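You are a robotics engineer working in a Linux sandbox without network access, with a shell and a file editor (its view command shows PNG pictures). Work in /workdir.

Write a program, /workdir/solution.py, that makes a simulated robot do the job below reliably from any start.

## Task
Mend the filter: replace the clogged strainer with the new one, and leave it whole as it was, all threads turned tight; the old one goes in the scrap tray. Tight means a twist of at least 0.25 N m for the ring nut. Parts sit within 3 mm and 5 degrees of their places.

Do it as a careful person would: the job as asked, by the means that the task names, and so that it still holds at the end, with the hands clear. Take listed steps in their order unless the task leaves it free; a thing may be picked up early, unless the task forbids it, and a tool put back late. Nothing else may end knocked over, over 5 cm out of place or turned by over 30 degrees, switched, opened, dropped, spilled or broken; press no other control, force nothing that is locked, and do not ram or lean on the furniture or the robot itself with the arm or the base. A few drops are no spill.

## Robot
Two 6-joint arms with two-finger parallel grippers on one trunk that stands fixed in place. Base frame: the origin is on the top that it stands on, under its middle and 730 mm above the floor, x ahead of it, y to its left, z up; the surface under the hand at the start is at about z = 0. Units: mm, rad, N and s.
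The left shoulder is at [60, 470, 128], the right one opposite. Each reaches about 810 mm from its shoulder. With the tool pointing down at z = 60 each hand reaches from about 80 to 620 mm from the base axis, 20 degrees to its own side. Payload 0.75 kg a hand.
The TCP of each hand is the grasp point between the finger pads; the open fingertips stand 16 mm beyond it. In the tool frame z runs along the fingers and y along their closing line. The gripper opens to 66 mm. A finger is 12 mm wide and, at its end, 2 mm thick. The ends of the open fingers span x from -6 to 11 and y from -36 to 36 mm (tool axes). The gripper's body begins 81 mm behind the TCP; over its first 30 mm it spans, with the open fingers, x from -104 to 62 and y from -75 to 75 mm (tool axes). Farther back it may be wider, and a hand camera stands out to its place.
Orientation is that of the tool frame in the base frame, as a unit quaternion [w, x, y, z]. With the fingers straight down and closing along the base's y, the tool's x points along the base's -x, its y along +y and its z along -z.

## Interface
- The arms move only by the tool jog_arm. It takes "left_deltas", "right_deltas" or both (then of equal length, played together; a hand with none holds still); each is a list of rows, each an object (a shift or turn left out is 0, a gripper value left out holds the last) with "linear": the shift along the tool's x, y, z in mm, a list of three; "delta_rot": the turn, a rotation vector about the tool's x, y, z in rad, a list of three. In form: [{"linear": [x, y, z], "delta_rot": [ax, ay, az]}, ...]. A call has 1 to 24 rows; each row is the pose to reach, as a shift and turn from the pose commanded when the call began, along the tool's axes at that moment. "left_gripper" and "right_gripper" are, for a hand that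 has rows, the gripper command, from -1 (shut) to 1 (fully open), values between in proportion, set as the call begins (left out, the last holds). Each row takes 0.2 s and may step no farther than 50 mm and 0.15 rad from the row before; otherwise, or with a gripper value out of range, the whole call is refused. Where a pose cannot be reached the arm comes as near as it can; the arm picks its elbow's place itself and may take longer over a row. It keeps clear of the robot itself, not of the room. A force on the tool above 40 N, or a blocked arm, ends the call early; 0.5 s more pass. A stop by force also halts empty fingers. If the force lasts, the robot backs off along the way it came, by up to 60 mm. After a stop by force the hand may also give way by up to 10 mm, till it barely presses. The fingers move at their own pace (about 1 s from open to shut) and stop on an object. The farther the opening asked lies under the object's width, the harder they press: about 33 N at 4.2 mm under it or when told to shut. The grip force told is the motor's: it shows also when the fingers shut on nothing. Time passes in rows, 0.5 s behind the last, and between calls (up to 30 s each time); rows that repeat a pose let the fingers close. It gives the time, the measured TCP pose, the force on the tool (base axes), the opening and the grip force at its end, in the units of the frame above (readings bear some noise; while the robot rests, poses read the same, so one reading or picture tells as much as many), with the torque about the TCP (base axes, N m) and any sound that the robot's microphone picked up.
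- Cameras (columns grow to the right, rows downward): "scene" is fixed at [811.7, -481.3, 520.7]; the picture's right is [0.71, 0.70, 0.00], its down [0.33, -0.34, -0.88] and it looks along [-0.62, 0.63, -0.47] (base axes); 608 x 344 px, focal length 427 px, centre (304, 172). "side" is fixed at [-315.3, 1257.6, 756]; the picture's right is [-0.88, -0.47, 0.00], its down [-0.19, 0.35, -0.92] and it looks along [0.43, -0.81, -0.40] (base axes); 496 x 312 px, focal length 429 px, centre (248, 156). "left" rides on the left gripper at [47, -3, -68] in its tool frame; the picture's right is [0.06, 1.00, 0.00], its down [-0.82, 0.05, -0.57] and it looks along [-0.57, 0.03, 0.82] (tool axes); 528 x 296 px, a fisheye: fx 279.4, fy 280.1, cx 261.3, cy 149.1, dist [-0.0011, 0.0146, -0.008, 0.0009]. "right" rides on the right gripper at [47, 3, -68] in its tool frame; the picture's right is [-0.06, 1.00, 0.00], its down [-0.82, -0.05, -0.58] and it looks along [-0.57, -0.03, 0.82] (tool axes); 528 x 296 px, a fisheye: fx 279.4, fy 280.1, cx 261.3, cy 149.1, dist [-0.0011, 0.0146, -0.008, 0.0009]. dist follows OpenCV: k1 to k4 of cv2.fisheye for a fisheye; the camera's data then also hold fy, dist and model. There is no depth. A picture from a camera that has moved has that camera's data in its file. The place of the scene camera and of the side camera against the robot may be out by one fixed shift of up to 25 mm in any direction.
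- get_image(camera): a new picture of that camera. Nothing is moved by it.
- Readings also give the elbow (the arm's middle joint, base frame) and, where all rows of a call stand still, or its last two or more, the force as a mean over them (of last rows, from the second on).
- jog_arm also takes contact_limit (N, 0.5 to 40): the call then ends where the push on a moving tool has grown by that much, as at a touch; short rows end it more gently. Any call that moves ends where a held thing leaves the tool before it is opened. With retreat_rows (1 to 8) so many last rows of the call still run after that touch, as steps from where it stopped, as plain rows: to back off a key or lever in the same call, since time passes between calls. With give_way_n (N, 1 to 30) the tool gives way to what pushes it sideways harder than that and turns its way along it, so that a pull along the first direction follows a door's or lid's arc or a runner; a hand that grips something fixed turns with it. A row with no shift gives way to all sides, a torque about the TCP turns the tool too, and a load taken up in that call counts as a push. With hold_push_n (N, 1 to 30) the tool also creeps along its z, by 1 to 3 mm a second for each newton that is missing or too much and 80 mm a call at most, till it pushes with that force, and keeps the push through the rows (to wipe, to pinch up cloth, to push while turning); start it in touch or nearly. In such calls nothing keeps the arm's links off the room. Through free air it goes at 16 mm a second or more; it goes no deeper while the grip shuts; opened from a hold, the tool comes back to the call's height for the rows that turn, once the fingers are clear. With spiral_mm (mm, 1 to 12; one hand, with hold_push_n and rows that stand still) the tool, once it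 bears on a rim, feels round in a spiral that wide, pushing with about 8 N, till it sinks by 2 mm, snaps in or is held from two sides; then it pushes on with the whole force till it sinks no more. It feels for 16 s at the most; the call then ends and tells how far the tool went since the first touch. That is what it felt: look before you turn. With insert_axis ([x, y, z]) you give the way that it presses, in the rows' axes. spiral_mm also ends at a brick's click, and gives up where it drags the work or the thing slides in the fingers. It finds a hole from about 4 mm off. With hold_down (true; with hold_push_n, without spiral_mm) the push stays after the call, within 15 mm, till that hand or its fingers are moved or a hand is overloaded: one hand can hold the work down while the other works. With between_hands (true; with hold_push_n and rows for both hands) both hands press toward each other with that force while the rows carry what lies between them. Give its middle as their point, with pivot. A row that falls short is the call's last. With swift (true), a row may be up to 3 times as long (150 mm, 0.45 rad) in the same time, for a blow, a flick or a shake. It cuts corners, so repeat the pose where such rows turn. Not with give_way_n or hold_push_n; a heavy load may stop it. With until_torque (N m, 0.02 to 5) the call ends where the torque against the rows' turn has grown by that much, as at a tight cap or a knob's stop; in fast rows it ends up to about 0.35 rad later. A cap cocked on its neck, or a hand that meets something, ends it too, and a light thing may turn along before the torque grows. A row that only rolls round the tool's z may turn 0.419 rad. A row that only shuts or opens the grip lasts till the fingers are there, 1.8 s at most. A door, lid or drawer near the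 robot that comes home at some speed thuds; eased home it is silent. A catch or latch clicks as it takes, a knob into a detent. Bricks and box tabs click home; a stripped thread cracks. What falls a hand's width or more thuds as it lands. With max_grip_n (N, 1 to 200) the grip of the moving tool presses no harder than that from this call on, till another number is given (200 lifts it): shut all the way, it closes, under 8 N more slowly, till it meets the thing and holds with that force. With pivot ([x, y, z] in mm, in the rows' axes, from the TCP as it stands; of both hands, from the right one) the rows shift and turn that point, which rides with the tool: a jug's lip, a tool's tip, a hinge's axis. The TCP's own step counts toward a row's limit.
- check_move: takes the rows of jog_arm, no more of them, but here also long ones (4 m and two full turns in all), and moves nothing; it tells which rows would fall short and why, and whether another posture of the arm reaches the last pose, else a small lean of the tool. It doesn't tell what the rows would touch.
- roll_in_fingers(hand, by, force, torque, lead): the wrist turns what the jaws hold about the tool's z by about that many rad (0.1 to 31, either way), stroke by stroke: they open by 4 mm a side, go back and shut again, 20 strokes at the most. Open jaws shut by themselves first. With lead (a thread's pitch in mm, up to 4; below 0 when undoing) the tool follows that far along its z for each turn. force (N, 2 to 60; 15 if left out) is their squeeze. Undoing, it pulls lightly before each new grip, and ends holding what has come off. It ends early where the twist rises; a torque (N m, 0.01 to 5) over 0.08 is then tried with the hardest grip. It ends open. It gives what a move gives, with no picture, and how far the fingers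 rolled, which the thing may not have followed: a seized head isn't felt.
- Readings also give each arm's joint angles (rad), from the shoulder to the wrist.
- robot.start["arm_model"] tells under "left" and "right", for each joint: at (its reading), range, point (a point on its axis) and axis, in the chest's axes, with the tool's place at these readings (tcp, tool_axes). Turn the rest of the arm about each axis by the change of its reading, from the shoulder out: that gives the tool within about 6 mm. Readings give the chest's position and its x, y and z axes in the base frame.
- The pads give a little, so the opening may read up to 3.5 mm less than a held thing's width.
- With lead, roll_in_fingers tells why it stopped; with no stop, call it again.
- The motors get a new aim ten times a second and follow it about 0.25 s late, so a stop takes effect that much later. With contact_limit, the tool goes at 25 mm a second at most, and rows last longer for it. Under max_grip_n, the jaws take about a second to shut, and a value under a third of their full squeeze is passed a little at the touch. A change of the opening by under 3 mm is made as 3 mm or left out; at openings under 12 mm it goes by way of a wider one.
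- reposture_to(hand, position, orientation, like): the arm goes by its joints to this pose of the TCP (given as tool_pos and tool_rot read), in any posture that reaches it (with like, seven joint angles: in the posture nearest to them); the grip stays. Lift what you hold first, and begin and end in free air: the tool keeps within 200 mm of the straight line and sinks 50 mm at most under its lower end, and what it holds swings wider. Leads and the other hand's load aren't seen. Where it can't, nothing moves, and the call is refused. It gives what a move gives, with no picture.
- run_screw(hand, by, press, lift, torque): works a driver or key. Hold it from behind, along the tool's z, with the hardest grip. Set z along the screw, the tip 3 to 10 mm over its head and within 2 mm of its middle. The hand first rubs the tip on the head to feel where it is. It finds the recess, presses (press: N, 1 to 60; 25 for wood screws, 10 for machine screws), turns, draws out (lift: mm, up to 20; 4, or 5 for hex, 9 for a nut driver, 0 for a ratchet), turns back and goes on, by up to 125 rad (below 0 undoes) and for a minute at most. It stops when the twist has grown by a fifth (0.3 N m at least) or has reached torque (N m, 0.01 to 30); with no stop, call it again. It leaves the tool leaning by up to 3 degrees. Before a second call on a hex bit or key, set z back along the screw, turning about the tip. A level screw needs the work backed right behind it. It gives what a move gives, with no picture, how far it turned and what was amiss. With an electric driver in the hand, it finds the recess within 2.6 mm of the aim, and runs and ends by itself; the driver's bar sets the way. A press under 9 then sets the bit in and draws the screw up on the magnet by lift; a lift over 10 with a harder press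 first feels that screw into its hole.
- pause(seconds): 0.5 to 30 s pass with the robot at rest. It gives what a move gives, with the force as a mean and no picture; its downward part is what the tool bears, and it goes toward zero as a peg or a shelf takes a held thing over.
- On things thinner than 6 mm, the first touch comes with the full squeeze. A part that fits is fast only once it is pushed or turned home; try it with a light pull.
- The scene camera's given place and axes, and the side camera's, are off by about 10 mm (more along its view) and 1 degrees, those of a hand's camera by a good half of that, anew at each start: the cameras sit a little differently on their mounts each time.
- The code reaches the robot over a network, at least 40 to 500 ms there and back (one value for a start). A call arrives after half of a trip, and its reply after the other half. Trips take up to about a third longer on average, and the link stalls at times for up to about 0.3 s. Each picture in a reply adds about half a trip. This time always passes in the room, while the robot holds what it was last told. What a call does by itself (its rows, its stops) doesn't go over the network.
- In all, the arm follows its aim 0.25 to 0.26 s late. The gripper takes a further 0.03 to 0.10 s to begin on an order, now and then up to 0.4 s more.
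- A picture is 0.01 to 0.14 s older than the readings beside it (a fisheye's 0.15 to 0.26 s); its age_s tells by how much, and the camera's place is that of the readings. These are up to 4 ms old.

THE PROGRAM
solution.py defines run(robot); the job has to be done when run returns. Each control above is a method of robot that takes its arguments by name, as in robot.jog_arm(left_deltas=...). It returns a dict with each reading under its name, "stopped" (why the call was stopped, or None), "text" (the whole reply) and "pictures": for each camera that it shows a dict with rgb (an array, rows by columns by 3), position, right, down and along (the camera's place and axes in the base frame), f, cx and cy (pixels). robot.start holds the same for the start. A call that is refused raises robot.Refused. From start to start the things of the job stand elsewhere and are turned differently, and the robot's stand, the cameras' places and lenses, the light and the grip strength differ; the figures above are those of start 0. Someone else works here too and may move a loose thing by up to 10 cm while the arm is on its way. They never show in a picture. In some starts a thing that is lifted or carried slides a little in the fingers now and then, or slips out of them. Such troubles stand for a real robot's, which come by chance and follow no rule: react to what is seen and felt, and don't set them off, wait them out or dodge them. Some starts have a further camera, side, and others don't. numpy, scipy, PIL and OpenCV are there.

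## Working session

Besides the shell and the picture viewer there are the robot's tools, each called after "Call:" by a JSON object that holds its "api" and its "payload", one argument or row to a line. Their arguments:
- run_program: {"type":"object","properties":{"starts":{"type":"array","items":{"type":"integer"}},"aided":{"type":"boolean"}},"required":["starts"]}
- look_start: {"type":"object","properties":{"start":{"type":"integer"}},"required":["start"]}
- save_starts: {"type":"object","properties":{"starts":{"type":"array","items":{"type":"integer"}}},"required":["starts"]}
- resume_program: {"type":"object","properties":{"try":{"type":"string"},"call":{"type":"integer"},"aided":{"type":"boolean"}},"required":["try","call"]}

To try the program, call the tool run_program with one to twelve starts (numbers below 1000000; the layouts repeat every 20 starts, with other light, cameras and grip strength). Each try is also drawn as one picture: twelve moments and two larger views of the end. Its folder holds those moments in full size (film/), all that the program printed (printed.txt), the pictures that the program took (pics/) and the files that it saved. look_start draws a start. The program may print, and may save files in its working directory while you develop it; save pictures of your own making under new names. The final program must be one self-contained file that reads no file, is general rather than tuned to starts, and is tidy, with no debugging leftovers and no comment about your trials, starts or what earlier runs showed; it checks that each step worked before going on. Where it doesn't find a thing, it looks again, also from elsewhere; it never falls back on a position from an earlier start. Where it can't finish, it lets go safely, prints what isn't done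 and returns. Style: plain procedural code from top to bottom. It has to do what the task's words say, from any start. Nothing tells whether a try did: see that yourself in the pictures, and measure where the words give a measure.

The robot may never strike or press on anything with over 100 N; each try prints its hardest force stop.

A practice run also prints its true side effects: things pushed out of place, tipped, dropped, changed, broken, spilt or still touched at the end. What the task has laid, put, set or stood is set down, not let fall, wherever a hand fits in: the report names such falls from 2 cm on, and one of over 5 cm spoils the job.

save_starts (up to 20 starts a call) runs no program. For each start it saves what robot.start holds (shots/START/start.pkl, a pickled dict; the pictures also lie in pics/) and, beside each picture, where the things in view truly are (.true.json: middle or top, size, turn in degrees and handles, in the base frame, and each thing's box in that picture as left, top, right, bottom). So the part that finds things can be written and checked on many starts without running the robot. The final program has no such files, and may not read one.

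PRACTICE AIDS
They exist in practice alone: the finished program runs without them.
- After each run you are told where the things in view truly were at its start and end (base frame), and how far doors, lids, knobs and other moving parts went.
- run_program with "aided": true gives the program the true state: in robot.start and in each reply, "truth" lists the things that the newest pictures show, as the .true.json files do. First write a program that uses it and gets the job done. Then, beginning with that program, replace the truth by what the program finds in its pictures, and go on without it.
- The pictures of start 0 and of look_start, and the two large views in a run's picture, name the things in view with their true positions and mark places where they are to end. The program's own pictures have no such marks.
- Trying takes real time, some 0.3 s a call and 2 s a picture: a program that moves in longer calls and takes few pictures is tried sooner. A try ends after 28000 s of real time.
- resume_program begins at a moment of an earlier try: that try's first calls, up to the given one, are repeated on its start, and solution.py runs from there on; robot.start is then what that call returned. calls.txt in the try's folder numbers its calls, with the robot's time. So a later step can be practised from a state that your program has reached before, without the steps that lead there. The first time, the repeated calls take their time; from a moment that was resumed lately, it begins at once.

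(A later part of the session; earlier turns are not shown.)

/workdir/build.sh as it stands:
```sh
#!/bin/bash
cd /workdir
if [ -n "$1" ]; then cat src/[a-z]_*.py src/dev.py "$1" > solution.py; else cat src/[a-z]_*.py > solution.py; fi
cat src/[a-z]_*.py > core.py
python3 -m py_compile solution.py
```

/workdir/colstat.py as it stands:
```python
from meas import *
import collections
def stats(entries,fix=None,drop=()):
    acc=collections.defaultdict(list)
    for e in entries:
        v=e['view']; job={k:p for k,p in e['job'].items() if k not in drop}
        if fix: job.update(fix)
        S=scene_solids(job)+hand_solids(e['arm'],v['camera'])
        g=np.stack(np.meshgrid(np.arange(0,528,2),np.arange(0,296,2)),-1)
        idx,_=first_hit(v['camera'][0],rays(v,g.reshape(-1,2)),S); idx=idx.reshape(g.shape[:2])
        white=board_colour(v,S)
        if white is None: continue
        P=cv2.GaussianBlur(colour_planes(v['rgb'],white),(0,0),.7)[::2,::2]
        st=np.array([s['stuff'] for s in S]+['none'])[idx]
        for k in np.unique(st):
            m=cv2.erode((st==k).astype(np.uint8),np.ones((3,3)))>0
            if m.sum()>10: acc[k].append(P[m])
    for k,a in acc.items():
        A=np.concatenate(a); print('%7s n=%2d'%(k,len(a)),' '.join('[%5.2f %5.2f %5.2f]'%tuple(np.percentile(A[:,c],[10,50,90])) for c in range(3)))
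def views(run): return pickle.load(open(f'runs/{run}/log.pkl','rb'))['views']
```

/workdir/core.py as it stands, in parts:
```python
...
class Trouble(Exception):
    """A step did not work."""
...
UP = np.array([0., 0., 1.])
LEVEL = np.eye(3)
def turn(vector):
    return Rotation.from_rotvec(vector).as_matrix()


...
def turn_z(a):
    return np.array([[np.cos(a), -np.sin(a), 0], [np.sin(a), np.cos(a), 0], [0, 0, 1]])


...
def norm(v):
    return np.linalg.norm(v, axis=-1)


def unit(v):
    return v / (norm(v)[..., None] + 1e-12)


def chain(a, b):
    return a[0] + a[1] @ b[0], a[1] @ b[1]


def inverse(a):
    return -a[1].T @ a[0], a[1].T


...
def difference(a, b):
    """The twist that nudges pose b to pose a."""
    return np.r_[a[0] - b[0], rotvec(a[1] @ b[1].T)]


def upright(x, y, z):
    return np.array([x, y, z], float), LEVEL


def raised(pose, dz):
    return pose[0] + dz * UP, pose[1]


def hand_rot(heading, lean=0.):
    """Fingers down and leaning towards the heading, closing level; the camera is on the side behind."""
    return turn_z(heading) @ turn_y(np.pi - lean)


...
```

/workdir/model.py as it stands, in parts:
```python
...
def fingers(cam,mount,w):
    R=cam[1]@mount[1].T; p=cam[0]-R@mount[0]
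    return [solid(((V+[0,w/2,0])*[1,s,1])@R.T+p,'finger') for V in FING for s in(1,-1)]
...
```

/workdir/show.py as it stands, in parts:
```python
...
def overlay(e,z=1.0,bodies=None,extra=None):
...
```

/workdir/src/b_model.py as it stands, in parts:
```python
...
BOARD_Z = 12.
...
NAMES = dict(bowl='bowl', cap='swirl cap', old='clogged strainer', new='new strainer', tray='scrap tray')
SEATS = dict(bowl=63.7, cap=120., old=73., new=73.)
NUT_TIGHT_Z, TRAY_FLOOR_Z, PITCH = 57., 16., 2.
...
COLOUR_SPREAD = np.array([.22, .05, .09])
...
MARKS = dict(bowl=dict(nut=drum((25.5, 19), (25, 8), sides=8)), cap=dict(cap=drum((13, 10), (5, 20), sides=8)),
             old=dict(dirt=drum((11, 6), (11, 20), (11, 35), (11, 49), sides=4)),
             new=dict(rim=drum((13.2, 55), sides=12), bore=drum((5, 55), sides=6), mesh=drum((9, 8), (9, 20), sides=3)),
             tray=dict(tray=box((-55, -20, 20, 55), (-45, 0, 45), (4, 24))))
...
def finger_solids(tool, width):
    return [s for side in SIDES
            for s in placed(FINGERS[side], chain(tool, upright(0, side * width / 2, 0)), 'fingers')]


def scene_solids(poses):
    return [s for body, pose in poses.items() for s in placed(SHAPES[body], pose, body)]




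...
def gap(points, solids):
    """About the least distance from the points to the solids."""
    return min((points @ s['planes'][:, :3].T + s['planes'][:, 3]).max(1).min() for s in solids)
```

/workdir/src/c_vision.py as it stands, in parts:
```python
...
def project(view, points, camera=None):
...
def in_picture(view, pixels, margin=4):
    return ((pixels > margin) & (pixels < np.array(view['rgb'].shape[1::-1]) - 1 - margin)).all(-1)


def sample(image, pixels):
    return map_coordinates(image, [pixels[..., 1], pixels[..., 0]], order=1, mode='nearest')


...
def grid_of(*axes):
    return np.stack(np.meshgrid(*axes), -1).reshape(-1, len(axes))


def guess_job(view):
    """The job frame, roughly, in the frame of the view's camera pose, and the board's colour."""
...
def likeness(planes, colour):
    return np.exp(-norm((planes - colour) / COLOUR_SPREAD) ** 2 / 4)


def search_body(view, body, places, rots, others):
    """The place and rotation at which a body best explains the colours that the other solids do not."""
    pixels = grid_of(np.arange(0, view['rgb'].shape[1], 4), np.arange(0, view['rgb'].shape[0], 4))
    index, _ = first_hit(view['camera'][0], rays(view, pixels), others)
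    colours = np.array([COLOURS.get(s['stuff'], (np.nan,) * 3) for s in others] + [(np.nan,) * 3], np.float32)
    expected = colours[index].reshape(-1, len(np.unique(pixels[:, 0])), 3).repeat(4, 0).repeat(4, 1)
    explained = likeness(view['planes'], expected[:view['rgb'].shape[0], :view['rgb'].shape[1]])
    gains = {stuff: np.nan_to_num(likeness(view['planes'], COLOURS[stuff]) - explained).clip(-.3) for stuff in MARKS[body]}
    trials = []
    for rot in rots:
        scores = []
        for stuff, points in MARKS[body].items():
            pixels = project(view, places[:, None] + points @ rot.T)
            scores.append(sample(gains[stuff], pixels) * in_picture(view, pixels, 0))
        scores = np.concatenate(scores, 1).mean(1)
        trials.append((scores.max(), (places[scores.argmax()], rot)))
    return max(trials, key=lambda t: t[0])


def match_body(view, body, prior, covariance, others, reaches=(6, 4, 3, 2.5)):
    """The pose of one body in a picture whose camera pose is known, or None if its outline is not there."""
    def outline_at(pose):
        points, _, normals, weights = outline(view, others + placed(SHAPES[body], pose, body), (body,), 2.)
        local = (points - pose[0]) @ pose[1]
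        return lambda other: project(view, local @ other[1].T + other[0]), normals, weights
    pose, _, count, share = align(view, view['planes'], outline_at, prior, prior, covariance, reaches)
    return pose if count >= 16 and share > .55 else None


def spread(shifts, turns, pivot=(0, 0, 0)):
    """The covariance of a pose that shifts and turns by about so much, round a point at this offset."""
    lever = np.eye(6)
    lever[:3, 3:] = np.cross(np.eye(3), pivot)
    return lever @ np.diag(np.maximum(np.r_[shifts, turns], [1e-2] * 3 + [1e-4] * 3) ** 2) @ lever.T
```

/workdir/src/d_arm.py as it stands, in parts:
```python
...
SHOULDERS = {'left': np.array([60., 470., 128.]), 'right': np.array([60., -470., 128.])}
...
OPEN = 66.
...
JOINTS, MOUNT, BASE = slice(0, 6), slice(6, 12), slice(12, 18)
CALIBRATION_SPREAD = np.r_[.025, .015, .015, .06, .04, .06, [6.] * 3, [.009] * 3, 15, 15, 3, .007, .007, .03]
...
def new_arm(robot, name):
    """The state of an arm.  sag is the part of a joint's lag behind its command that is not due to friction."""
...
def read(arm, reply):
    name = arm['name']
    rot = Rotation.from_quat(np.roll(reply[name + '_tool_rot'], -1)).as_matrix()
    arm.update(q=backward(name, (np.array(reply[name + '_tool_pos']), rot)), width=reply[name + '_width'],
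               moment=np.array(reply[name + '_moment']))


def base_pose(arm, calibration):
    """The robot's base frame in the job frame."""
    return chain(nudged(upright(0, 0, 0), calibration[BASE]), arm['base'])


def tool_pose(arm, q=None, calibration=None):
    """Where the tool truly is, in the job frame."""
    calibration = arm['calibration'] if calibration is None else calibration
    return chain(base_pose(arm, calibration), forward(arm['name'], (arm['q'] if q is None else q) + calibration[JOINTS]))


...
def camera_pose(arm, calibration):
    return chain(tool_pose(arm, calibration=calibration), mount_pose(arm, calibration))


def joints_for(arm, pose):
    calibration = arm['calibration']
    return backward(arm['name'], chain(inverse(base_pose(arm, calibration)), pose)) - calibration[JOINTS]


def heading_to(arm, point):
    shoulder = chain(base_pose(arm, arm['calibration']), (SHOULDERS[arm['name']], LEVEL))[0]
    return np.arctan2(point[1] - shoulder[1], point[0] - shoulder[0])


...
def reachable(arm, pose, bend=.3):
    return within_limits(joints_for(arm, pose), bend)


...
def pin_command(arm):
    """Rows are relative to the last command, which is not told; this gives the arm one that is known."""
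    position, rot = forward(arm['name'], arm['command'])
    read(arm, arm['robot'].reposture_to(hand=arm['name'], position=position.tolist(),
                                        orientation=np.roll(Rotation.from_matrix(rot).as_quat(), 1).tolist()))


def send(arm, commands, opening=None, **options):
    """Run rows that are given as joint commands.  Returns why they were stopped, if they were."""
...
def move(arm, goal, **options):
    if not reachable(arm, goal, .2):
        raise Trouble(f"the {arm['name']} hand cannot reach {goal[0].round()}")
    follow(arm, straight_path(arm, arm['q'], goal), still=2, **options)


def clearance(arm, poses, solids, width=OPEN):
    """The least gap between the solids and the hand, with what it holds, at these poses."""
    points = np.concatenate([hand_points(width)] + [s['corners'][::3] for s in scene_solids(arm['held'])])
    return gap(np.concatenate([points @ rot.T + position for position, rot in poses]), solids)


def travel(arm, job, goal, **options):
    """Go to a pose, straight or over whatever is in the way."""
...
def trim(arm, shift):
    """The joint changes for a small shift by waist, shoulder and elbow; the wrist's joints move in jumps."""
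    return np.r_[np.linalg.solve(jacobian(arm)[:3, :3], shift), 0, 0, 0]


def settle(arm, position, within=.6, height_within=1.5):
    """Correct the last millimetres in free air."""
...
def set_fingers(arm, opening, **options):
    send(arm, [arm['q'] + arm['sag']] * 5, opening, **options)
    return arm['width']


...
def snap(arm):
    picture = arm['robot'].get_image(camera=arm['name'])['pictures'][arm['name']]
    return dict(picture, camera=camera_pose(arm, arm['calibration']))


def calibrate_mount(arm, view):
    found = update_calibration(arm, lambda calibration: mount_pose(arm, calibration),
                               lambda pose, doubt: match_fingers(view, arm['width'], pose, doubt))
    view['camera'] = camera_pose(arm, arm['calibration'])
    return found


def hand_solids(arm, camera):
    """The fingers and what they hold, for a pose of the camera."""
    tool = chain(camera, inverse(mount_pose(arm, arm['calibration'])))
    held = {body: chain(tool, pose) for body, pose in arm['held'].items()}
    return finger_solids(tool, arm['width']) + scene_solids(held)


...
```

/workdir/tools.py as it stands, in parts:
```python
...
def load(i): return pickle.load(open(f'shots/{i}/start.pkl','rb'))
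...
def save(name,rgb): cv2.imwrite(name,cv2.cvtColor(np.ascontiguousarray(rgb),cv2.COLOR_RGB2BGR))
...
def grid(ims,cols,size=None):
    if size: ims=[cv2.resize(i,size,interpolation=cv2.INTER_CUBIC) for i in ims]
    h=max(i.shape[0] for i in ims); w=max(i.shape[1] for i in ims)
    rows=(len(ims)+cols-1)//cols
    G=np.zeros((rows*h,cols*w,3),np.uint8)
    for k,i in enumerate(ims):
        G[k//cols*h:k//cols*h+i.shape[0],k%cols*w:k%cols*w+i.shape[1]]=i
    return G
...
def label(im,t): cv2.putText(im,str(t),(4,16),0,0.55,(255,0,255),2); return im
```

View /workdir/v/a.png

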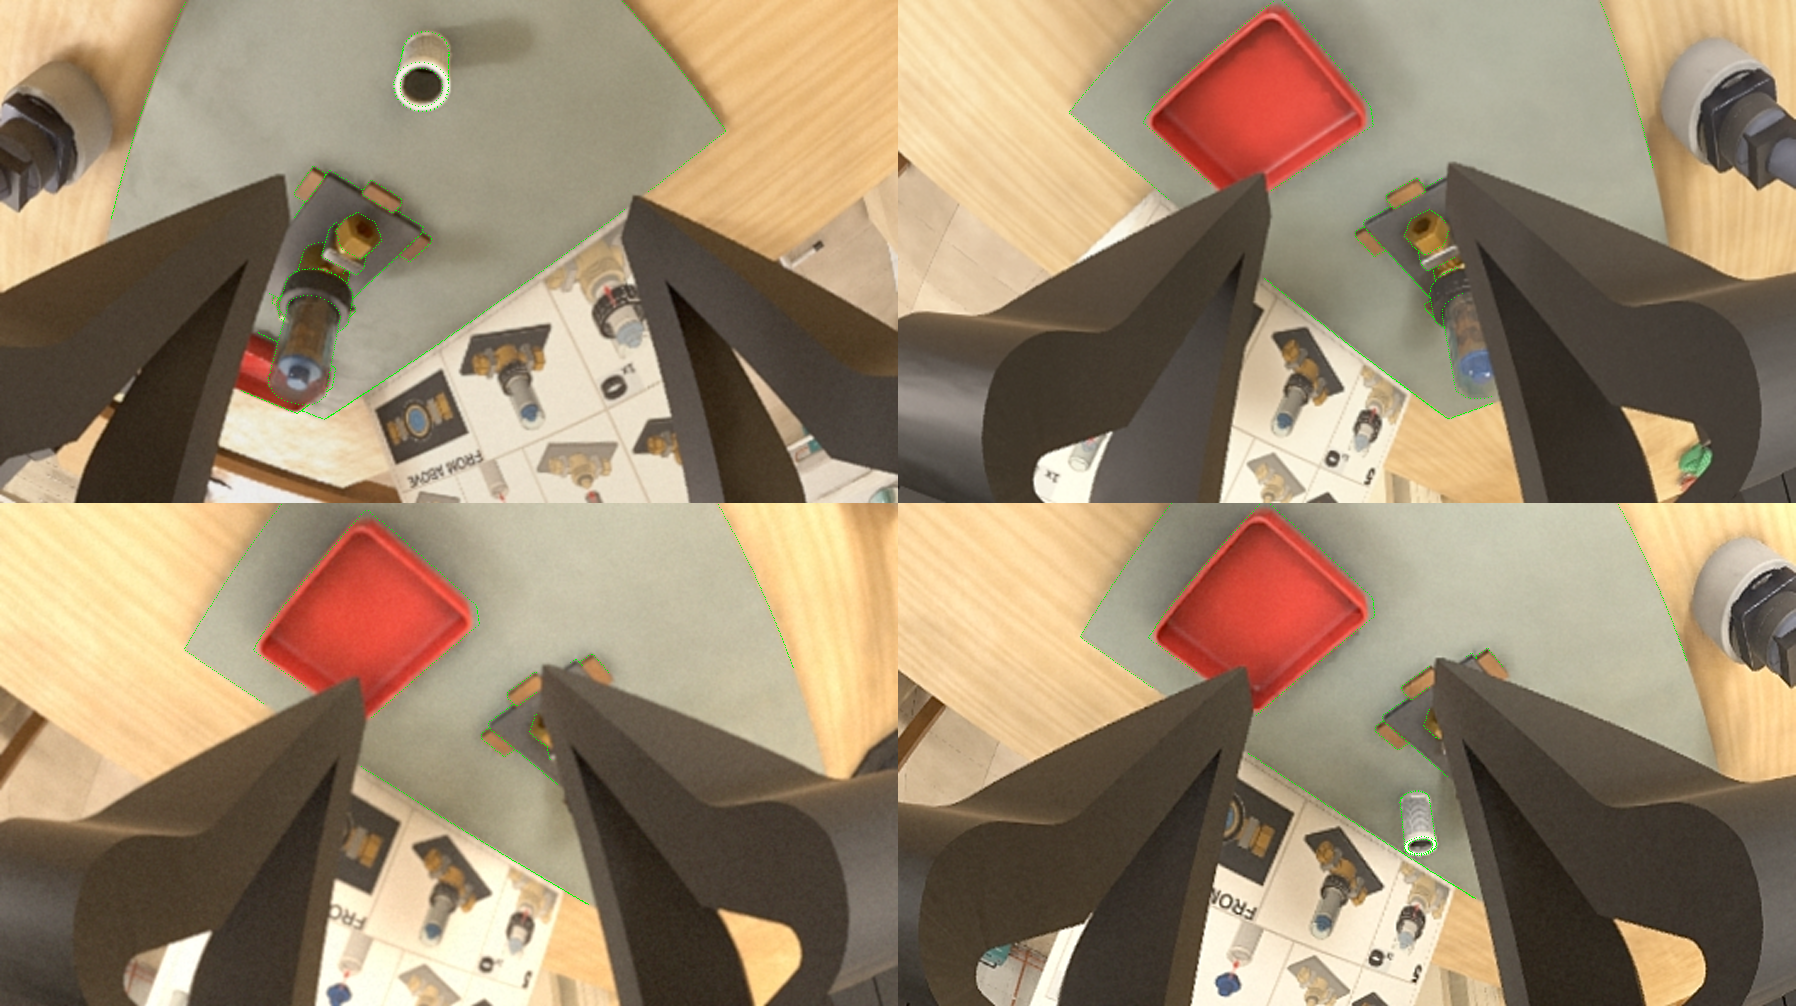

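```bash
cd /workdir && python3 - <<'EOF'
s=open('src/c_vision.py').read()
s=s.replace("""    return np.exp(-norm((planes - colour) / COLOUR_SPREAD) ** 2 / 4)""","""    return np.exp(-norm((planes - colour) / (COLOUR_SPREAD + np.abs(colour) * (0, .2, .2))) ** 2 / 4)""")
s=s.replace('''    """The place and rotation at which a body best explains the colours that the other solids do not."""''','''    """The few poses at which a body best explains the colours that the other solids do not, best first."""''')
a=s.index("    trials = []\n    for rot in rots:"); b=s.index("def match_body(")
s=s[:a]+'''
    def score(rot):
        seen = {stuff: project(view, places[:, None] + points @ rot.T) for stuff, points in MARKS[body].items()}
        return np.hstack([sample(gains[stuff], pixels) * in_picture(view, pixels, 0) for stuff, pixels in seen.items()]).mean(1)

    scores, poses = np.array([score(rot) for rot in rots]), []
    while scores.max() > .1 and len(poses) < 3:
        rot, place = np.unravel_index(scores.argmax(), scores.shape)
        poses.append((places[place], rots[rot]))
        scores[:, norm(places - places[place]) < 20] = 0
    return poses


'''+s[b:]
open('src/c_vision.py','w').write(s)
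EOF
cat > src/e_job.py <<'EOF'
# ---------------------------------------------------------------- finding the things

EYE, SIGHT = np.array([47., 0, -68]), np.array([-.375, 0, .927])  # the camera's clear line of sight, tool frame
LOOKOUTS = [(0, 160), (0, -160), (-90, 0), (90, 40), (-110, 220), (-110, -220), (80, 220), (80, -220)]


def without(job, body):
    return {name: pose for name, pose in job.items() if name != body}


def gaze_pose(arm, point, distance, lean=.26, swing=0.):
    rot = hand_rot(heading_to(arm, point) + swing, lean)
    return point - rot @ (EYE + distance * SIGHT), rot


def gaze(arm, job, point, distance, **options):
    """Point the camera at a place from about this far; False if the arm cannot."""
    solids = scene_solids(job)
    for farther, lean in grid_of([0, 50, 100], [.15, .3, .45, .6]):
        pose = gaze_pose(arm, np.array(point, float), distance + farther, lean)
        if reachable(arm, pose, .4) and clearance(arm, [pose], solids) > 25:
            travel(arm, job, pose, **options)
            return True
    return False


def rest(arm, job):
    point = chain(base_pose(arm, arm['calibration']), upright(*SHOULDERS[arm['name']] * (4, .8, 2)))[0]
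    if norm(tool_pose(arm)[0] - point) > 40:
        travel(arm, job, (point, hand_rot(heading_to(arm, point))))


def find_filter(arm, job):
    """Place the robot's base in the job frame, from one arm's first picture of the filter."""
    for aim in ((330, 0, 50), (280, 80, 50), (350, -90, 50), (400, 80, 50)):
        arm['base'] = upright(0, 0, 0)
        move(arm, gaze_pose(arm, np.array(aim, float), 370), opening=OPEN)
        view = snap(arm)
        calibrate_mount(arm, view)
        frame, arm['white'] = guess_job(view)
        arm['base'] = inverse(frame)
        arm['covariance'][BASE, BASE] = np.diag(CALIBRATION_SPREAD[BASE] * (4, 4, 1, 1, 1, 3)) ** 2
        view['camera'] = camera_pose(arm, arm['calibration'])
        if look(arm, job, view)['placed']:
            return
    raise Trouble('the filter was not found')


def calibrate(arm, job):
    """Look at the filter from several sides, with the fingers at two openings, until two pictures have fitted."""
    fitted = 0
    for distance, swing, opening in ((330, 0, OPEN), (250, .4, 36), (290, -.4, OPEN), (330, .2, 46), (260, 0, OPEN)):
        travel(arm, job, gaze_pose(arm, 50 * UP, distance, .3, swing), opening=opening)
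        view = snap(arm)
        fitted += calibrate_mount(arm, view) & look(arm, job, view)['placed']
        if fitted == 2:
            return
    raise Trouble(f"the {arm['name']} hand's pictures do not fit the filter")


def bring_in(arms, arm, job):
    """Make room for this arm."""
    for other in arms.values():
        if other is not arm:
            rest(other, job)


def spot(arm, job, body, view):
    """Find a thing that stands on the board in this picture, and note its pose."""
    others = scene_solids(without(job, body)) + hand_solids(arm, view['camera'])
    doubt = spread((5, 5, 0), (0, 0, .1 if body == 'tray' else 0))
    pose = match_body(view, body, job[body], doubt, others) if body in job else None
    if pose is None:
        places = grid_of(np.arange(-195, 160, 3.), np.arange(-305, 310, 3.), [BOARD_Z])
        places = places[norm(places - view['camera'][0]) < 450]
        rots = [turn_z(a) for a in np.arange(0, np.pi, .2)] if body == 'tray' else [LEVEL]
        matches = (match_body(view, body, guess, doubt, others) for guess in search_body(view, body, places, rots, others))
        pose = next(filter(None, matches), None)
    if pose is not None:
        job[body] = pose
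    return pose is not None


def nearest_arm(arms, point):
    return min(arms.values(), key=lambda arm: norm((shoulder_of(arm) - point)[:2]))


def find(arms, job, body):
    """Look over the board for a thing, place by place, beginning near where it was last seen."""
    last = job.pop(body)[0][:2] if body in job else np.array([0, -160 if body == 'tray' else 160])
    for x, y in [last] + sorted(LOOKOUTS, key=lambda place: norm(place - last))[1:]:
        arm = nearest_arm(arms, (x, y, 0))
        bring_in(arms, arm, job)
        if gaze(arm, job, (x, y, 30), 300, opening=OPEN) and spot(arm, job, body, look(arm, job)):
            return
    raise Trouble(f'the {NAMES[body]} was not found')


# ---------------------------------------------------------------- taking and setting down

PINCH = np.array([2., 0, 10])   # the point between the pads that goes on a part's axis
# For each part: the height of that point on it, its width there, and how far it must rise to come clear.
GRIPS = dict(bowl=(39, 43, 97), cap=(21, 16, 28), old=(38, 30, 40), new=(38, 30, 40))


def slack(body, place):
    """How far the ring nut sinks down the bowl, onto its flange, when the bowl is lifted from this place."""
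    return (body == 'bowl') * (10. if place[2] < 30 else SEATS['bowl'] - NUT_TIGHT_Z)


def hold_at(body, lean):
    """The pose in the tool frame of an upright part that is gripped with this lean."""
    rot = hand_rot(0, lean).T
    return PINCH - rot[:, 2] * GRIPS[body][0], rot


def holding_pose(hold, place, heading):
    """The tool pose with this heading that stands a part so held upright at a place."""
    rot = hand_rot(heading)
    axis = rot @ hold[1][:, 2]
    rot = turn(unit(np.cross(axis, UP)) * np.arccos(min(axis[2], 1.))) @ rot
    return place - rot @ hold[0], rot


def viewpoint(pose, lift):
    """A pose above and behind this one."""
    return pose[0] + (lift + 15) * UP + 40 * unit(pose[1][:, 0] * (1, 1, 0)), pose[1]


def roomy_pose(arm, job, body, hold, place):
    """A holding pose that can be reached, from above too, with room for the hand; None if there is none."""
    solids = [s for s in scene_solids(without(job, body)) if s['stuff'] != 'board' and gap(place[None] + 2 * UP, [s]) > 0
              and not (norm(place[:2]) < 5 and s['body'] != 'leaflet')]
    _, width, lift = GRIPS[body]
    for room in (15, 6):
        for swing in (0, .3, -.3, .6, -.6, .9, -.9, 1.3, -1.3):
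            pose = holding_pose(hold, place, heading_to(arm, place) + swing)
            poses = [pose, raised(pose, lift), viewpoint(pose, lift)]
            if (all(reachable(arm, p, .4) for p in poses)
                    and clearance(dict(arm, held={}), poses, solids, min(width + 24, OPEN)) > room):
                return pose
    return None


def choose_grip(arms, job, body, target):
    """The arm and the hold with the least lean that can take a part from its place to a target."""
    places = job[body][0], target
    for lean in np.radians([10, 15, 20, 25, 30, 35]):
        for arm in sorted(arms.values(), key=lambda a: max(norm((shoulder_of(a) - place)[:2]) for place in places)):
            if all(roomy_pose(arm, job, body, hold_at(body, lean), place) for place in places):
                return arm, hold_at(body, lean)
    raise Trouble(f'no arm can take the {NAMES[body]} where it has to go')


def free_place(arm, job, body):
    """A place on the board, well away from everything, where this arm can stand a part."""
    solids = [s for s in scene_solids(without(job, body)) if s['stuff'] not in ('board', 'table')]
    places = grid_of(np.arange(-140, 101, 20.), np.arange(-240, 241, 20.), [BOARD_Z])
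    worth = [min(gap(place[None] + 5 * UP, solids), 80) - .05 * norm(place) - .04 * norm(place - shoulder_of(arm))
             for place in places]
    for place in places[np.argsort(worth)[::-1]]:
        if roomy_pose(arm, job, body, hold_at(body, np.radians(10)), place):
            return place
    raise Trouble(f'there is no free place for the {NAMES[body]}')


def creep(arm, line, distance, push):
    """Move up or down the plumb line of a pose in short steps, to this distance above the pose, or until the
    command leads the hand by push mm.  Returns the height reached above the pose."""
    height, lead = tool_pose(arm)[0][2] - line[0][2], 0.
    way = np.sign(distance - height)
    while way * (distance - height) > 1 and lead < push:
        step = 3. if height < 22 or lead else 6.
        follow(arm, [joints_for(arm, raised(line, height + way * step))], free=False, still=0)
        before, height = height, tool_pose(arm)[0][2] - line[0][2]
        lead = lead + step - way * (height - before) if way * (height - before) < step / 2 else 0.
    return height


def release(arm, opening):
    """Take the push off, then open the fingers."""
    send(arm, [arm['q'] + arm['sag']])
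    arm['held'] = {}
    set_fingers(arm, opening)


def pick(arm, job, body, hold):
    """Grip a part and lift it clear.  False if it is not where it was, or the fingers missed it."""
    _, width, lift = GRIPS[body]
    opening, on_board = min(width + 24, OPEN), job[body][0][2] < 30
    for approach in (viewpoint, raised, None):
        place = job[body][0]
        grasp = roomy_pose(arm, job, body, hold, place)
        if grasp is None:
            return False
        if approach:
            travel(arm, job, approach(grasp, lift), opening=opening)
        else:
            move(arm, raised(grasp, 6))
            settle(arm, grasp[0])
        view = look(arm, job)
        if on_board and not (spot(arm, job, body, view) and norm(job[body][0] - place) < 10):
            move(arm, raised(grasp, lift))
            return False
    settle(arm, grasp[0] + job[body][0] - place, 1.)
    if abs(set_fingers(arm, 0) - width + 1.4) > 3.5:
        release(arm, opening)
        move(arm, raised(grasp, lift))
        return False
    place = job.pop(body)[0]
    arm['held'] = {body: chain(inverse(tool_pose(arm)), upright(*place - slack(body, place) * UP))}
    line = tool_pose(arm)[0], grasp[1]
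    clear = lift - 8 if not on_board else 12
    if creep(arm, line, clear, 30) < clear - 2:
        raise Trouble(f'the {NAMES[body]} does not come off')
    move(arm, raised(line, lift))
    return True


def check_hold(arm, job, body):
    """Look how a part lies in the fingers."""
    view = look(arm, job)
    tool = tool_pose(arm)
    prior = chain(tool, arm['held'][body])
    doubt = spread((2, 2, 3), (.06, .06, 0), chain(tool, (PINCH, LEVEL))[0] - prior[0])
    pose = match_body(view, body, prior, doubt, scene_solids(job) + finger_solids(tool, arm['width']))
    note('hold', body, prior, pose)
    return view


def put(arm, job, body, place):
    """Stand the held part at a place, and let go once it bears on it."""
    _, width, lift = GRIPS[body]
    on_filter = norm(place[:2]) < 5
    goal = roomy_pose(arm, job, body, arm['held'][body], place - slack(body, place) * UP)
    travel(arm, job, raised(goal, lift))
    check_hold(arm, job, body)
    clear = lift - 8 if on_filter else 12
    if not on_filter:
        move(arm, raised(goal, clear + 4))
    settle(arm, goal[0] + clear * UP, .6 if on_filter else 3., 3.)
    height = creep(arm, goal, -8, 7.5)
    note('put', body, height)
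    release(arm, min(width + 24, OPEN))
    job[body] = upright(*place)
    move(arm, raised(goal, lift))
    look(arm, job)


def carry(arms, job, body, target):
    arm, hold = choose_grip(arms, job, body, target)
    bring_in(arms, arm, job)
    if not pick(arm, job, body, hold):
        raise Trouble('pick failed')
    put(arm, job, body, target)


# ---------------------------------------------------------------- the ring nut

STROKE = 2.6    # the wrist rolls between minus and plus this


def straddle(arm, job, height):
    """Bring the open fingers round the bowl from behind, and down to the nut."""
    rot = hand_rot(heading_to(arm, np.zeros(3)))
    above = (118 * UP, rot)
    travel(arm, job, (above[0] + 70 * rot[:, 0], rot), opening=OPEN)
    look(arm, job)
    move(arm, above)
    settle(arm, above[0], 1.5, 4.)
    look(arm, job)
    move(arm, ((height + 12) * UP, rot))
    settle(arm, (height + 12) * UP, .8, 4.)
    creep(arm, (height * UP, rot), 0, 7.5)


def roll(arm, to, rate, sink=0., **options):
    """Roll the wrist to an angle while the hand sinks by so much."""
    change = trim(arm, -sink * UP)
    change[5] = to - arm['command'][5]
    rows = int(np.ceil(abs(change[5]) / rate))
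    return send(arm, [arm['command'] + change * k / rows for k in range(1, rows + 1)], **options)


def unscrew(arms, job):
    arm = nearest_arm(arms, np.zeros(3))
    bring_in(arms, arm, job)
    straddle(arm, job, 82)
    for stroke in range(5):
        roll(arm, STROKE, .4)
        settle(arm, (82 + min(stroke * 1.6, 6)) * UP, 1., 1.5)
        set_fingers(arm, 0)
        roll(arm, -STROKE, .3)
        note('unscrewed', arm)
        release(arm, OPEN)
    roll(arm, 0, .4)
    job['bowl'] = upright(0, 0, SEATS['bowl'])
    leave_nut(arm)
    look(arm, job)


def leave_nut(arm):
    rot = hand_rot(heading_to(arm, np.zeros(3)))
    move(arm, (120 * UP, rot))
    move(arm, (125 * UP + 70 * rot[:, 0], rot))


# ---------------------------------------------------------------- the job

def survey(arms, job):
    left, right = arms['left'], arms['right']
    for arm in arms.values():
        pin_command(arm)
    rest(right, dict(board=upright(0, 0, 0)))
    find_filter(left, job)
    right['base'] = base_pose(left, left['calibration'])
    calibrate(left, job)
    rest(left, job)
    calibrate(right, job)
    find(arms, job, 'tray')
    find(arms, job, 'new')


def set_aside(arms, job, body):
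    carry(arms, job, body, free_place(nearest_arm(arms, np.zeros(3)), job, body))


def park_bowl(arms, job):
    set_aside(arms, job, 'bowl')


def park_cap(arms, job):
    set_aside(arms, job, 'cap')


def scrap(arms, job):
    carry(arms, job, 'old', np.r_[job['tray'][0][:2], TRAY_FLOOR_Z])


def fit(body):
    return lambda arms, job: carry(arms, job, body, SEATS[body] * UP)


STEPS = [('find the parts', survey), ('unscrew the ring nut', unscrew), ('take off the bowl', park_bowl),
         ('take off the swirl cap', park_cap), ('put the clogged strainer in the scrap tray', scrap),
         ('fit the new strainer', fit('new')), ('fit the swirl cap', fit('cap')), ('fit the bowl', fit('bowl'))]


def new_job():
    return dict(board=upright(0, 0, 0), head=upright(0, 0, 0), leaflet=upright(0, 0, 0), bowl=upright(0, 0, NUT_TIGHT_Z),
                cap=upright(0, 0, SEATS['cap']), old=upright(0, 0, SEATS['old']))
EOF
python3 - <<'EOF'
s=open('/workdir/src/d_arm.py').read()
s=s.replace('''def heading_to(arm, point):
    shoulder = chain(base_pose(arm, arm['calibration']), (SHOULDERS[arm['name']], LEVEL))[0]
    return np.arctan2(point[1] - shoulder[1], point[0] - shoulder[0])
''','''def shoulder_of(arm):
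    return chain(base_pose(arm, arm['calibration']), (SHOULDERS[arm['name']], LEVEL))[0]


def heading_to(arm, point):
    return np.arctan2(*(point - shoulder_of(arm))[1::-1])
''')
open('/workdir/src/d_arm.py','w').write(s)
EOF
cat > src/dev.py <<'EOF'


# ---------------------------------------------------------------- DEV
import pickle, os, traceback, copy, time
np.set_printoptions(suppress=True,linewidth=200,precision=1,floatmode='fixed')
DEV=dict(views=[],calls=[],truth={},n=0,last=None,moves=[],F=None)
LOG=open('log.txt','w')
def log(*a): print('#%d'%DEV['n'],*a,file=LOG,flush=True)
def keep_truth(t):
    for o in t or []:
        if 'centre' in o: DEV['truth'][o['name']]=dict(o,n=DEV['n'])
class Spy:
    def __init__(s,r):
        s.r=r; s.start=r.start; s.Refused=r.Refused; keep_truth(r.start.get('truth'))
        if DEV['F'] is None and 'filter head' in DEV['truth']: DEV['F']=np.array(DEV['truth']['filter head']['centre'])*[1,1,0]
    def __getattr__(s,k):
        def f(**kw):
            try: out=getattr(s.r,k)(**kw)
            except s.r.Refused as e:
                DEV['n']+=1; log('REFUSED',k,e); raise
            DEV['n']+=1; keep_truth(out.get('truth'))
            if 'clock' in out: DEV['last']=out
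            DEV['calls'].append((k,{a:b for a,b in kw.items() if 'deltas' not in a},{a:b for a,b in out.items() if a not in('pictures','text')}))
            extra=[l for l in out['text'].split('\n') if l.strip() and not l.startswith(('left','right','clock','chest','taken'))]
            if extra or out.get('stopped'): log(k,'>>',extra,out.get('stopped'))
            return out
        return f
TN=dict(bowl='ring nut',glass='filter bowl',cap='swirl cap',old='clogged strainer',new='strainer',tray='scrap tray',head='filter head')
TH=dict(bowl=10.4,glass=42,cap=12,old=27.5,new=27.5,tray=14,head=48.5)
def tr(*names):
    out=[]
    for n in names:
        o=DEV['truth'].get(TN[n])
        if o and DEV['F'] is not None: out.append('%s%s y%d t%d%s'%(n,np.array(o['centre'])-DEV['F']-[0,0,TH[n]],o['yaw'],o['tilt'],'' if o['n']==DEV['n'] else '(old)'))
    return ' '.join(out)
def bare(arm): return copy.deepcopy({k:x for k,x in arm.items() if k!='robot'})
_look=look
def look(arm,job,view=None):
    before=tool_pose(arm); v=_look(arm,job,view)
    DEV['views'].append(dict(view={k:x for k,x in v.items() if k!='planes'},arm=bare(arm),job=dict(job),n=DEV['n'],truth=dict(DEV['truth']),F=DEV['F']))
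    d=difference(tool_pose(arm),before)
    log('look',len(DEV['views'])-1,arm['name'][0],v['placed'],'at',tool_pose(arm)[0],'corr',d[:3],np.degrees(d[3:]))
    return v
_spot=spot
def spot(arm,job,body,view,*a,**k):
    r=_spot(arm,job,body,view,*a,**k); log('spot',body,r,job[body][0] if body in job else None,tr(body)); return r
_follow=follow
def follow(arm,path,*a,**k):
    q0=arm['q'].copy(); c0=arm['command'].copy(); goal=tool_pose(arm,path[-1])
    try: _follow(arm,path,*a,**k)
    finally:
        DEV['moves'].append(dict(name=arm['name'],q0=q0,c0=c0,q=arm['q'].copy(),c=arm['command'].copy(),path=np.array(path),n=DEV['n'],held=list(arm['held']),k=k,F=DEV['last'][arm['name']+'_wrist_force']))
        d=difference(tool_pose(arm),goal)
        log('  mv',arm['name'][0],len(path),'at',tool_pose(arm)[0],'miss',d[:3],'%.1f'%np.degrees(norm(d[3:])),'w',arm['width'],'Fz',DEV['last'][arm['name']+'_wrist_force'][2],tr(*arm['held']))
def note(what,*a):
    if what=='hold':
        body,prior,pose=a; log('hold',body,'prior',prior[0],np.degrees(prior[1][:2,2]),'seen',None if pose is None else (pose[0],np.degrees(pose[1][:2,2])),tr(body))
    elif isinstance(a[0],dict): arm=a[0]; log(what,'q5 %.2f lag'%arm['q'][5],(arm['command']-arm['q']-arm['sag'])*1000,'M %.2f'%arm['moment'][2],'at',tool_pose(arm)[0],'w',arm['width'],*a[1:],tr('bowl','glass'))
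    else: log(what,*a,tr(*[x for x in a if isinstance(x,str) and x in TN]))
def checkpoint(k,arms,job):
    pickle.dump(dict(arms={n:bare(a) for n,a in arms.items()},job=job,F=DEV['F'],n=DEV['n']),open('ck_%s.pkl'%k,'wb')); log('checkpoint',k)
def restore(robot,path):
    st=pickle.load(open(path,'rb')); DEV['F']=st['F']; DEV['n']=st['n']
    for a in st['arms'].values(): a['robot']=robot
    return st['arms'],st['job']
def dev_steps(robot,ck=None,first=0,last=99):
    if ck: arms,job=restore(robot,'/workdir/runs/%s/ck_%d.pkl'%(ck,first))
    else: arms,job={n:new_arm(robot,n) for n in SHOULDERS},new_job()
    marks=[]
    try:
        for k,(what,step) in list(enumerate(STEPS))[first:last]:
            log('STEP',k,what); step(arms,job); checkpoint(k+1,arms,job); marks.append('%d:%d'%(k+1,DEV['n']))
    finally: print('ck',*marks)
    return arms,job
def dev_run(robot,body):
    try: body(Spy(robot))
    except Exception as e: log(traceback.format_exc()); print('FAILED',repr(e),[f.name for f in traceback.extract_tb(e.__traceback__)][3:])
    pickle.dump(dict(views=DEV['views'],calls=DEV['calls'],moves=DEV['moves']),open('log.pkl','wb'))
EOF
cat > x9.py <<'EOF'
def run(robot): dev_run(robot,dev_steps)
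EOF
./build.sh x9.py
```

```text
(no output)
```

Call:
{"api": "run_program", "payload": {
  "starts": [0],
  "aided": true
}}

```text
start 0: the program ran to its end; ended at 395 s after 314 calls; force stops 0; side effects: none; picture: runs/013_start0/film.png
truly, at the start (base frame, mm): strainer middle [297.0, 187.0, 40.0], turned -54.0 degrees; swirl cap middle [375.0, 20.0, 132.0], turned -90.0 degrees; filter bowl middle [375.0, 20.0, 109.0], turned -90.0 degrees; ring nut middle [375.0, 20.0, 67.0], turned -90.0 degrees; clogged strainer middle [375.0, 20.0, 101.0], turned -90.0 degrees; scrap tray top [415.0, -195.0, 16.0], turned -90.0 degrees; filter head middle [375.0, 20.0, 49.0], turned -90.0 degrees; scrap tray middle [415.0, -195.0, 26.0], turned -90.0 degrees; water filter job board middle [355.0, 20.0, 10.0], turned -90.0 degrees; leaflet middle [637.0, 20.0, 133.0], turned -90.0 degrees
truly, at the end (base frame, mm): strainer middle [375.0, 19.0, 101.0], turned -60.0 degrees; swirl cap middle [375.0, 19.0, 132.0], turned -85.0 degrees; filter bowl middle [375.0, 20.0, 109.0], turned -91.0 degrees; ring nut middle [375.0, 20.0, 74.0], turned -47.0 degrees; clogged strainer middle [419.0, -195.0, 44.0], turned -110.0 degrees; scrap tray top [415.0, -195.0, 16.0], turned -90.0 degrees; filter head middle [375.0, 20.0, 49.0], turned -90.0 degrees; water filter job board middle [355.0, 20.0, 10.0], turned -90.0 degrees; leaflet middle [637.0, 20.0, 133.0], turned -90.0 degrees; scrap tray middle [415.0, -195.0, 26.0], turned -90.0 degrees
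ck 1:19 2:68 3:121 4:157 5:204 6:235 7:273 8:314
```

```bash
cd /workdir
grep -v "  mv" runs/013_start0/log.txt | cut -c1-190 | grep -v "look.*True" ; sed -n '/STEP 7/,$p' runs/013_start0/log.txt | grep mv | cut -c1-150 | tail -28
```

```text
#0 STEP 0 find the parts
#16 spot tray True [  42.1 -215.9   12.0] tray[  40.0 -215.0   12.0] y-90 t0
#19 spot new True [-78.5 168.3  12.0] new[-78.0 167.0  12.5] y-54 t0
#19 checkpoint 1
#19 STEP 1 unscrew the ring nut
#35 unscrewed q5 -2.59 lag [  1.7  -2.1  10.3  -1.5  -8.2 -13.8] M -0.02 at [-0.2 -0.7 84.5] w 55.4 bowl[ 0.0  0.0 58.6] y-157 t0 glass[ 0.0  0.0 67.0] y-90 t0
#43 unscrewed q5 -2.59 lag [ -1.4  -1.6   6.2   4.7  -4.6 -10.6] M -0.09 at [-0.1 -0.8 83.7] w 55.4 bowl[ 0.0  0.0 60.6] y140 t0 glass[ 0.0  0.0 67.0] y-90 t0
#51 unscrewed q5 -2.59 lag [  1.0   0.6   2.8  -0.0  -2.7 -11.0] M -0.06 at [-0.1 -1.1 87.9] w 55.6 bowl[ 0.0  0.0 61.6] y78 t0 glass[ 0.0  0.0 67.0] y-90 t0
#56 unscrewed q5 -2.59 lag [-0.1 -0.3  2.6 -0.6 -2.2 -8.4] M -0.02 at [-0.7  0.1 86.4] w 56.0 bowl[-1.0  0.0 63.6] y17 t0 glass[ 0.0  0.0 67.0] y-90 t0
#62 unscrewed q5 -2.59 lag [ 0.4  2.2 -2.3 -0.5  2.2 -7.2] M 0.00 at [-0.5 -0.1 87.8] w 56.3 bowl[-1.0  0.0 63.6] y-45 t1 glass[ 0.0  0.0 67.0] y-90 t0
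#68 checkpoint 2
#68 STEP 2 take off the bowl
#108 hold bowl prior [-140.4   79.5  102.4] [-0.2  0.3] seen (array([-140.5,   79.9,  104.3]), array([-1.5,  3.8])) bowl[-140.0   80.0  103.6] y-55 t0
#117 put bowl -1.2716869350078142 bowl[-140.0   80.0   12.6] y-55 t0
#121 checkpoint 3
#121 STEP 3 take off the swirl cap
#143 hold cap prior [-138.7  238.9   42.3] [-0.2  0.6] seen (array([-138.2,  239.0,   40.4]), array([ 2.1, -1.1])) cap[-138.0  240.0   44.0] y-85 t1
#153 put cap -1.8379092300897923 cap[-139.0  239.0   12.0] y-84 t0
#157 checkpoint 4
#157 STEP 4 put the clogged strainer in the scrap tray
#191 hold old prior [  44.5 -213.9   54.5] [0.4 0.0] seen (array([  44.4, -213.8,   55.1]), array([2.6, 0.3])) old[  45.0 -214.0   55.5] y-110 t1
#200 put old -1.8591881477351109 old[  44.0 -215.0   15.5] y-110 t0
#204 checkpoint 5
#204 STEP 5 fit the new strainer
#207 spot new True [-79.0 168.3  12.0] new[-78.0 167.0  12.5] y-54 t0
#209 spot new True [-78.5 168.2  12.0] new[-78.0 167.0  12.5] y-54 t0
#212 spot new True [-79.0 169.0  12.0] new[-78.0 167.0  12.5] y-54 t0
#222 hold new prior [ -1.5  -1.5 114.1] [0.1 0.1] seen (array([ -1.3,  -2.2, 112.9]), array([ 0.6, -1.1])) new[ -1.0  -3.0 113.5] y-59 t0
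#231 put new 0.8148962816382834 new[ 0.0 -1.0 73.5] y-60 t2
#235 checkpoint 6
#235 STEP 6 fit the swirl cap
#237 spot cap True [-142.2  237.1   12.0] cap[-142.0  237.0   12.0] y-81 t0
#239 spot cap True [-142.6  237.3   12.0] cap[-142.0  237.0   12.0] y-81 t0
#251 spot cap True [-142.9  237.6   12.0] cap[-142.0  237.0   12.0] y-81 t0
#260 hold cap prior [ -3.2  -2.6 145.1] [ 0.3 -0.4] seen (array([ -3.0,  -3.8, 142.6]), array([ 1.9, -0.2])) cap[ -4.0  -3.0 144.0] y-84 t1
#269 put cap 0.8623546990569366 cap[  0.0  -1.0 120.0] y-85 t0
#273 checkpoint 7
#273 STEP 7 fit the bowl
#275 spot bowl True [-140.4   80.1   12.0] bowl[-140.0   79.0   12.6] y-55 t0
#277 spot bowl True [-140.5   80.2   12.0] bowl[-140.0   79.0   12.6] y-55 t0
#280 spot bowl True [-140.9   80.7   12.0] bowl[-140.0   79.0   12.6] y-55 t0
#290 hold bowl prior [  0.5  -0.3 148.7] [ 0.4 -0.3] seen (array([  0.5,  -1.5, 149.8]), array([-1.4,  1.9])) bowl[  1.0  -2.0 148.6] y-45 t0
#310 put bowl 0.7622800844511772 bowl[ 0.0  0.0 63.6] y-47 t0
#314 checkpoint 8
#283   mv l 1 at [-141.6   79.7   63.7] miss [-0.3 -0.2 -0.4] 0.1 w 41.8 Fz -1.8 bowl[-140.0   78.0   12.6] y-55 t0
#284   mv l 1 at [-142.3   79.7   65.6] miss [-1.0 -0.3 -1.0] 0.2 w 41.8 Fz -7.2 bowl[-141.0   78.0   12.6] y-55 t0
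#285   mv l 1 at [-141.5   79.7   68.9] miss [-0.2 -0.3  0.2] 0.2 w 41.8 Fz -7.2 bowl[-141.0   78.0   12.6] y-55 t0
#286   mv l 1 at [-141.7   80.0   71.3] miss [-0.4  0.0 -0.5] 0.2 w 41.8 Fz -8.0 bowl[-141.0   78.0   12.6] y-55 t1
#287   mv l 1 at [-141.1   79.6   74.7] miss [ 0.2 -0.3  0.4] 0.1 w 41.8 Fz -6.9 bowl[-140.0   78.0   15.6] y-55 t1
#288   mv l 6 at [-142.4   81.1  158.0] miss [-1.1  1.1  0.1] 0.4 w 41.8 Fz -6.8 bowl[-141.0   79.0   99.6] y-55 t1
#289   mv l 22 at [  0.4  -1.5 207.6] miss [ 0.8 -0.7 -5.3] 0.6 w 41.8 Fz 8.4 bowl[  1.0  -2.0 148.6] y-45 t0
#291   mv l 1 at [  0.2  -0.9 206.7] miss [ 0.5 -0.1  1.7] 0.3 w 41.8 Fz -3.5 bowl[  0.0  -2.0 147.6] y-45 t1
#292   mv l 1 at [  0.3  -0.7 198.6] miss [ 0.6  0.1 -2.0] 0.5 w 41.8 Fz 6.0 bowl[  0.0  -2.0 139.6] y-45 t0
#293   mv l 1 at [ -0.9  -1.4 193.2] miss [-0.6 -0.6  0.5] 0.2 w 41.8 Fz 4.6 bowl[ -1.0  -3.0 133.6] y-45 t0
#294   mv l 1 at [  0.4  -1.0 186.7] miss [ 0.7 -0.2 -0.5] 0.4 w 41.8 Fz 5.1 bowl[  1.0  -2.0 127.6] y-45 t0
#295   mv l 1 at [  0.1  -0.2 181.1] miss [0.4 0.6 0.4] 0.5 w 41.8 Fz 5.5 bowl[  0.0  -1.0 121.6] y-45 t0
#296   mv l 1 at [  0.3  -0.2 174.8] miss [ 0.6  0.6 -0.3] 0.3 w 41.8 Fz 3.6 bowl[  1.0  -2.0 115.6] y-45 t0
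#297   mv l 1 at [ -0.3  -0.6 169.9] miss [-0.0  0.2  1.1] 0.3 w 41.8 Fz -1.4 bowl[  0.0  -2.0 110.6] y-45 t0
#298   mv l 1 at [ -0.5  -0.6 162.9] miss [-0.2  0.2 -1.0] 0.3 w 41.8 Fz 3.8 bowl[  0.0  -2.0 103.6] y-45 t0
#299   mv l 1 at [ -0.1  -0.9 155.8] miss [ 0.2 -0.1 -1.2] 0.3 w 41.8 Fz 2.8 bowl[ 0.0 -2.0 96.6] y-45 t0
#300   mv l 1 at [ -0.1  -0.6 145.5] miss [ 0.3  0.2 -4.3] 0.3 w 41.8 Fz 2.8 bowl[ 0.0 -2.0 86.6] y-45 t0
#301   mv l 1 at [ -0.0  -0.9 139.1] miss [ 0.3 -0.1 -0.4] 0.2 w 41.8 Fz 2.0 bowl[ 0.0 -2.0 79.6] y-45 t0
#302   mv l 1 at [ -0.3  -0.5 132.8] miss [-0.0  0.3 -0.3] 0.3 w 41.8 Fz 1.1 bowl[ 0.0 -2.0 73.6] y-45 t0
#303   mv l 1 at [  0.0  -1.1 131.4] miss [ 0.3 -0.3  1.6] 0.3 w 41.8 Fz 1.9 bowl[ 0.0 -2.0 71.6] y-45 t0
#304   mv l 1 at [ -0.9  -0.2 125.4] miss [-0.6  0.6 -3.0] 0.1 w 41.8 Fz 1.3 bowl[ 0.0 -2.0 66.6] y-45 t0
#305   mv l 1 at [ -0.2  -0.1 122.1] miss [ 0.1  0.7 -0.3] 0.2 w 41.6 Fz 4.6 bowl[ 0.0  0.0 63.6] y-47 t0
#306   mv l 1 at [ -0.2  -0.0 119.7] miss [0.1 0.8 0.6] 0.0 w 41.6 Fz 4.6 bowl[ 0.0  0.0 63.6] y-47 t0
#307   mv l 1 at [ -0.3  -0.2 116.9] miss [0.0 0.6 0.2] 0.2 w 41.6 Fz 7.5 bowl[ 0.0  0.0 63.6] y-47 t0
#308   mv l 1 at [ -0.3  -0.2 116.8] miss [0.0 0.6 2.9] 0.2 w 41.6 Fz 5.0 bowl[ 0.0  0.0 63.6] y-47 t0
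#309   mv l 1 at [ -0.1  -0.3 116.8] miss [0.2 0.5 3.0] 0.2 w 41.6 Fz 7.1 bowl[ 0.0  0.0 63.6] y-47 t0
#310   mv l 1 at [  0.0  -0.4 116.7] miss [0.3 0.4 2.9] 0.2 w 41.6 Fz 13.1 bowl[ 0.0  0.0 63.6] y-47 t0
#313   mv l 7 at [ -0.8  -0.4 215.5] miss [-0.5  0.5  2.6] 0.4 w 65.5 Fz -7.8 
```

```bash
cd /workdir && python3 - <<'EOF'
from t10 import *
import show
L=views('013_start0')
ks=[k for k,e in enumerate(L) if e['arm']['held']]; print(ks,len(L))
ks=sorted(ks+[k+1 for k in ks[3:]]+[6,7,8])
tools.save('v/a.png',tools.grid([tools.label(show.overlay(L[k],1.2,['bowl','cap','new','old']),k) for k in ks],3))
EOF
```

```text
[13, 18, 23, 28, 33, 38] 40
```

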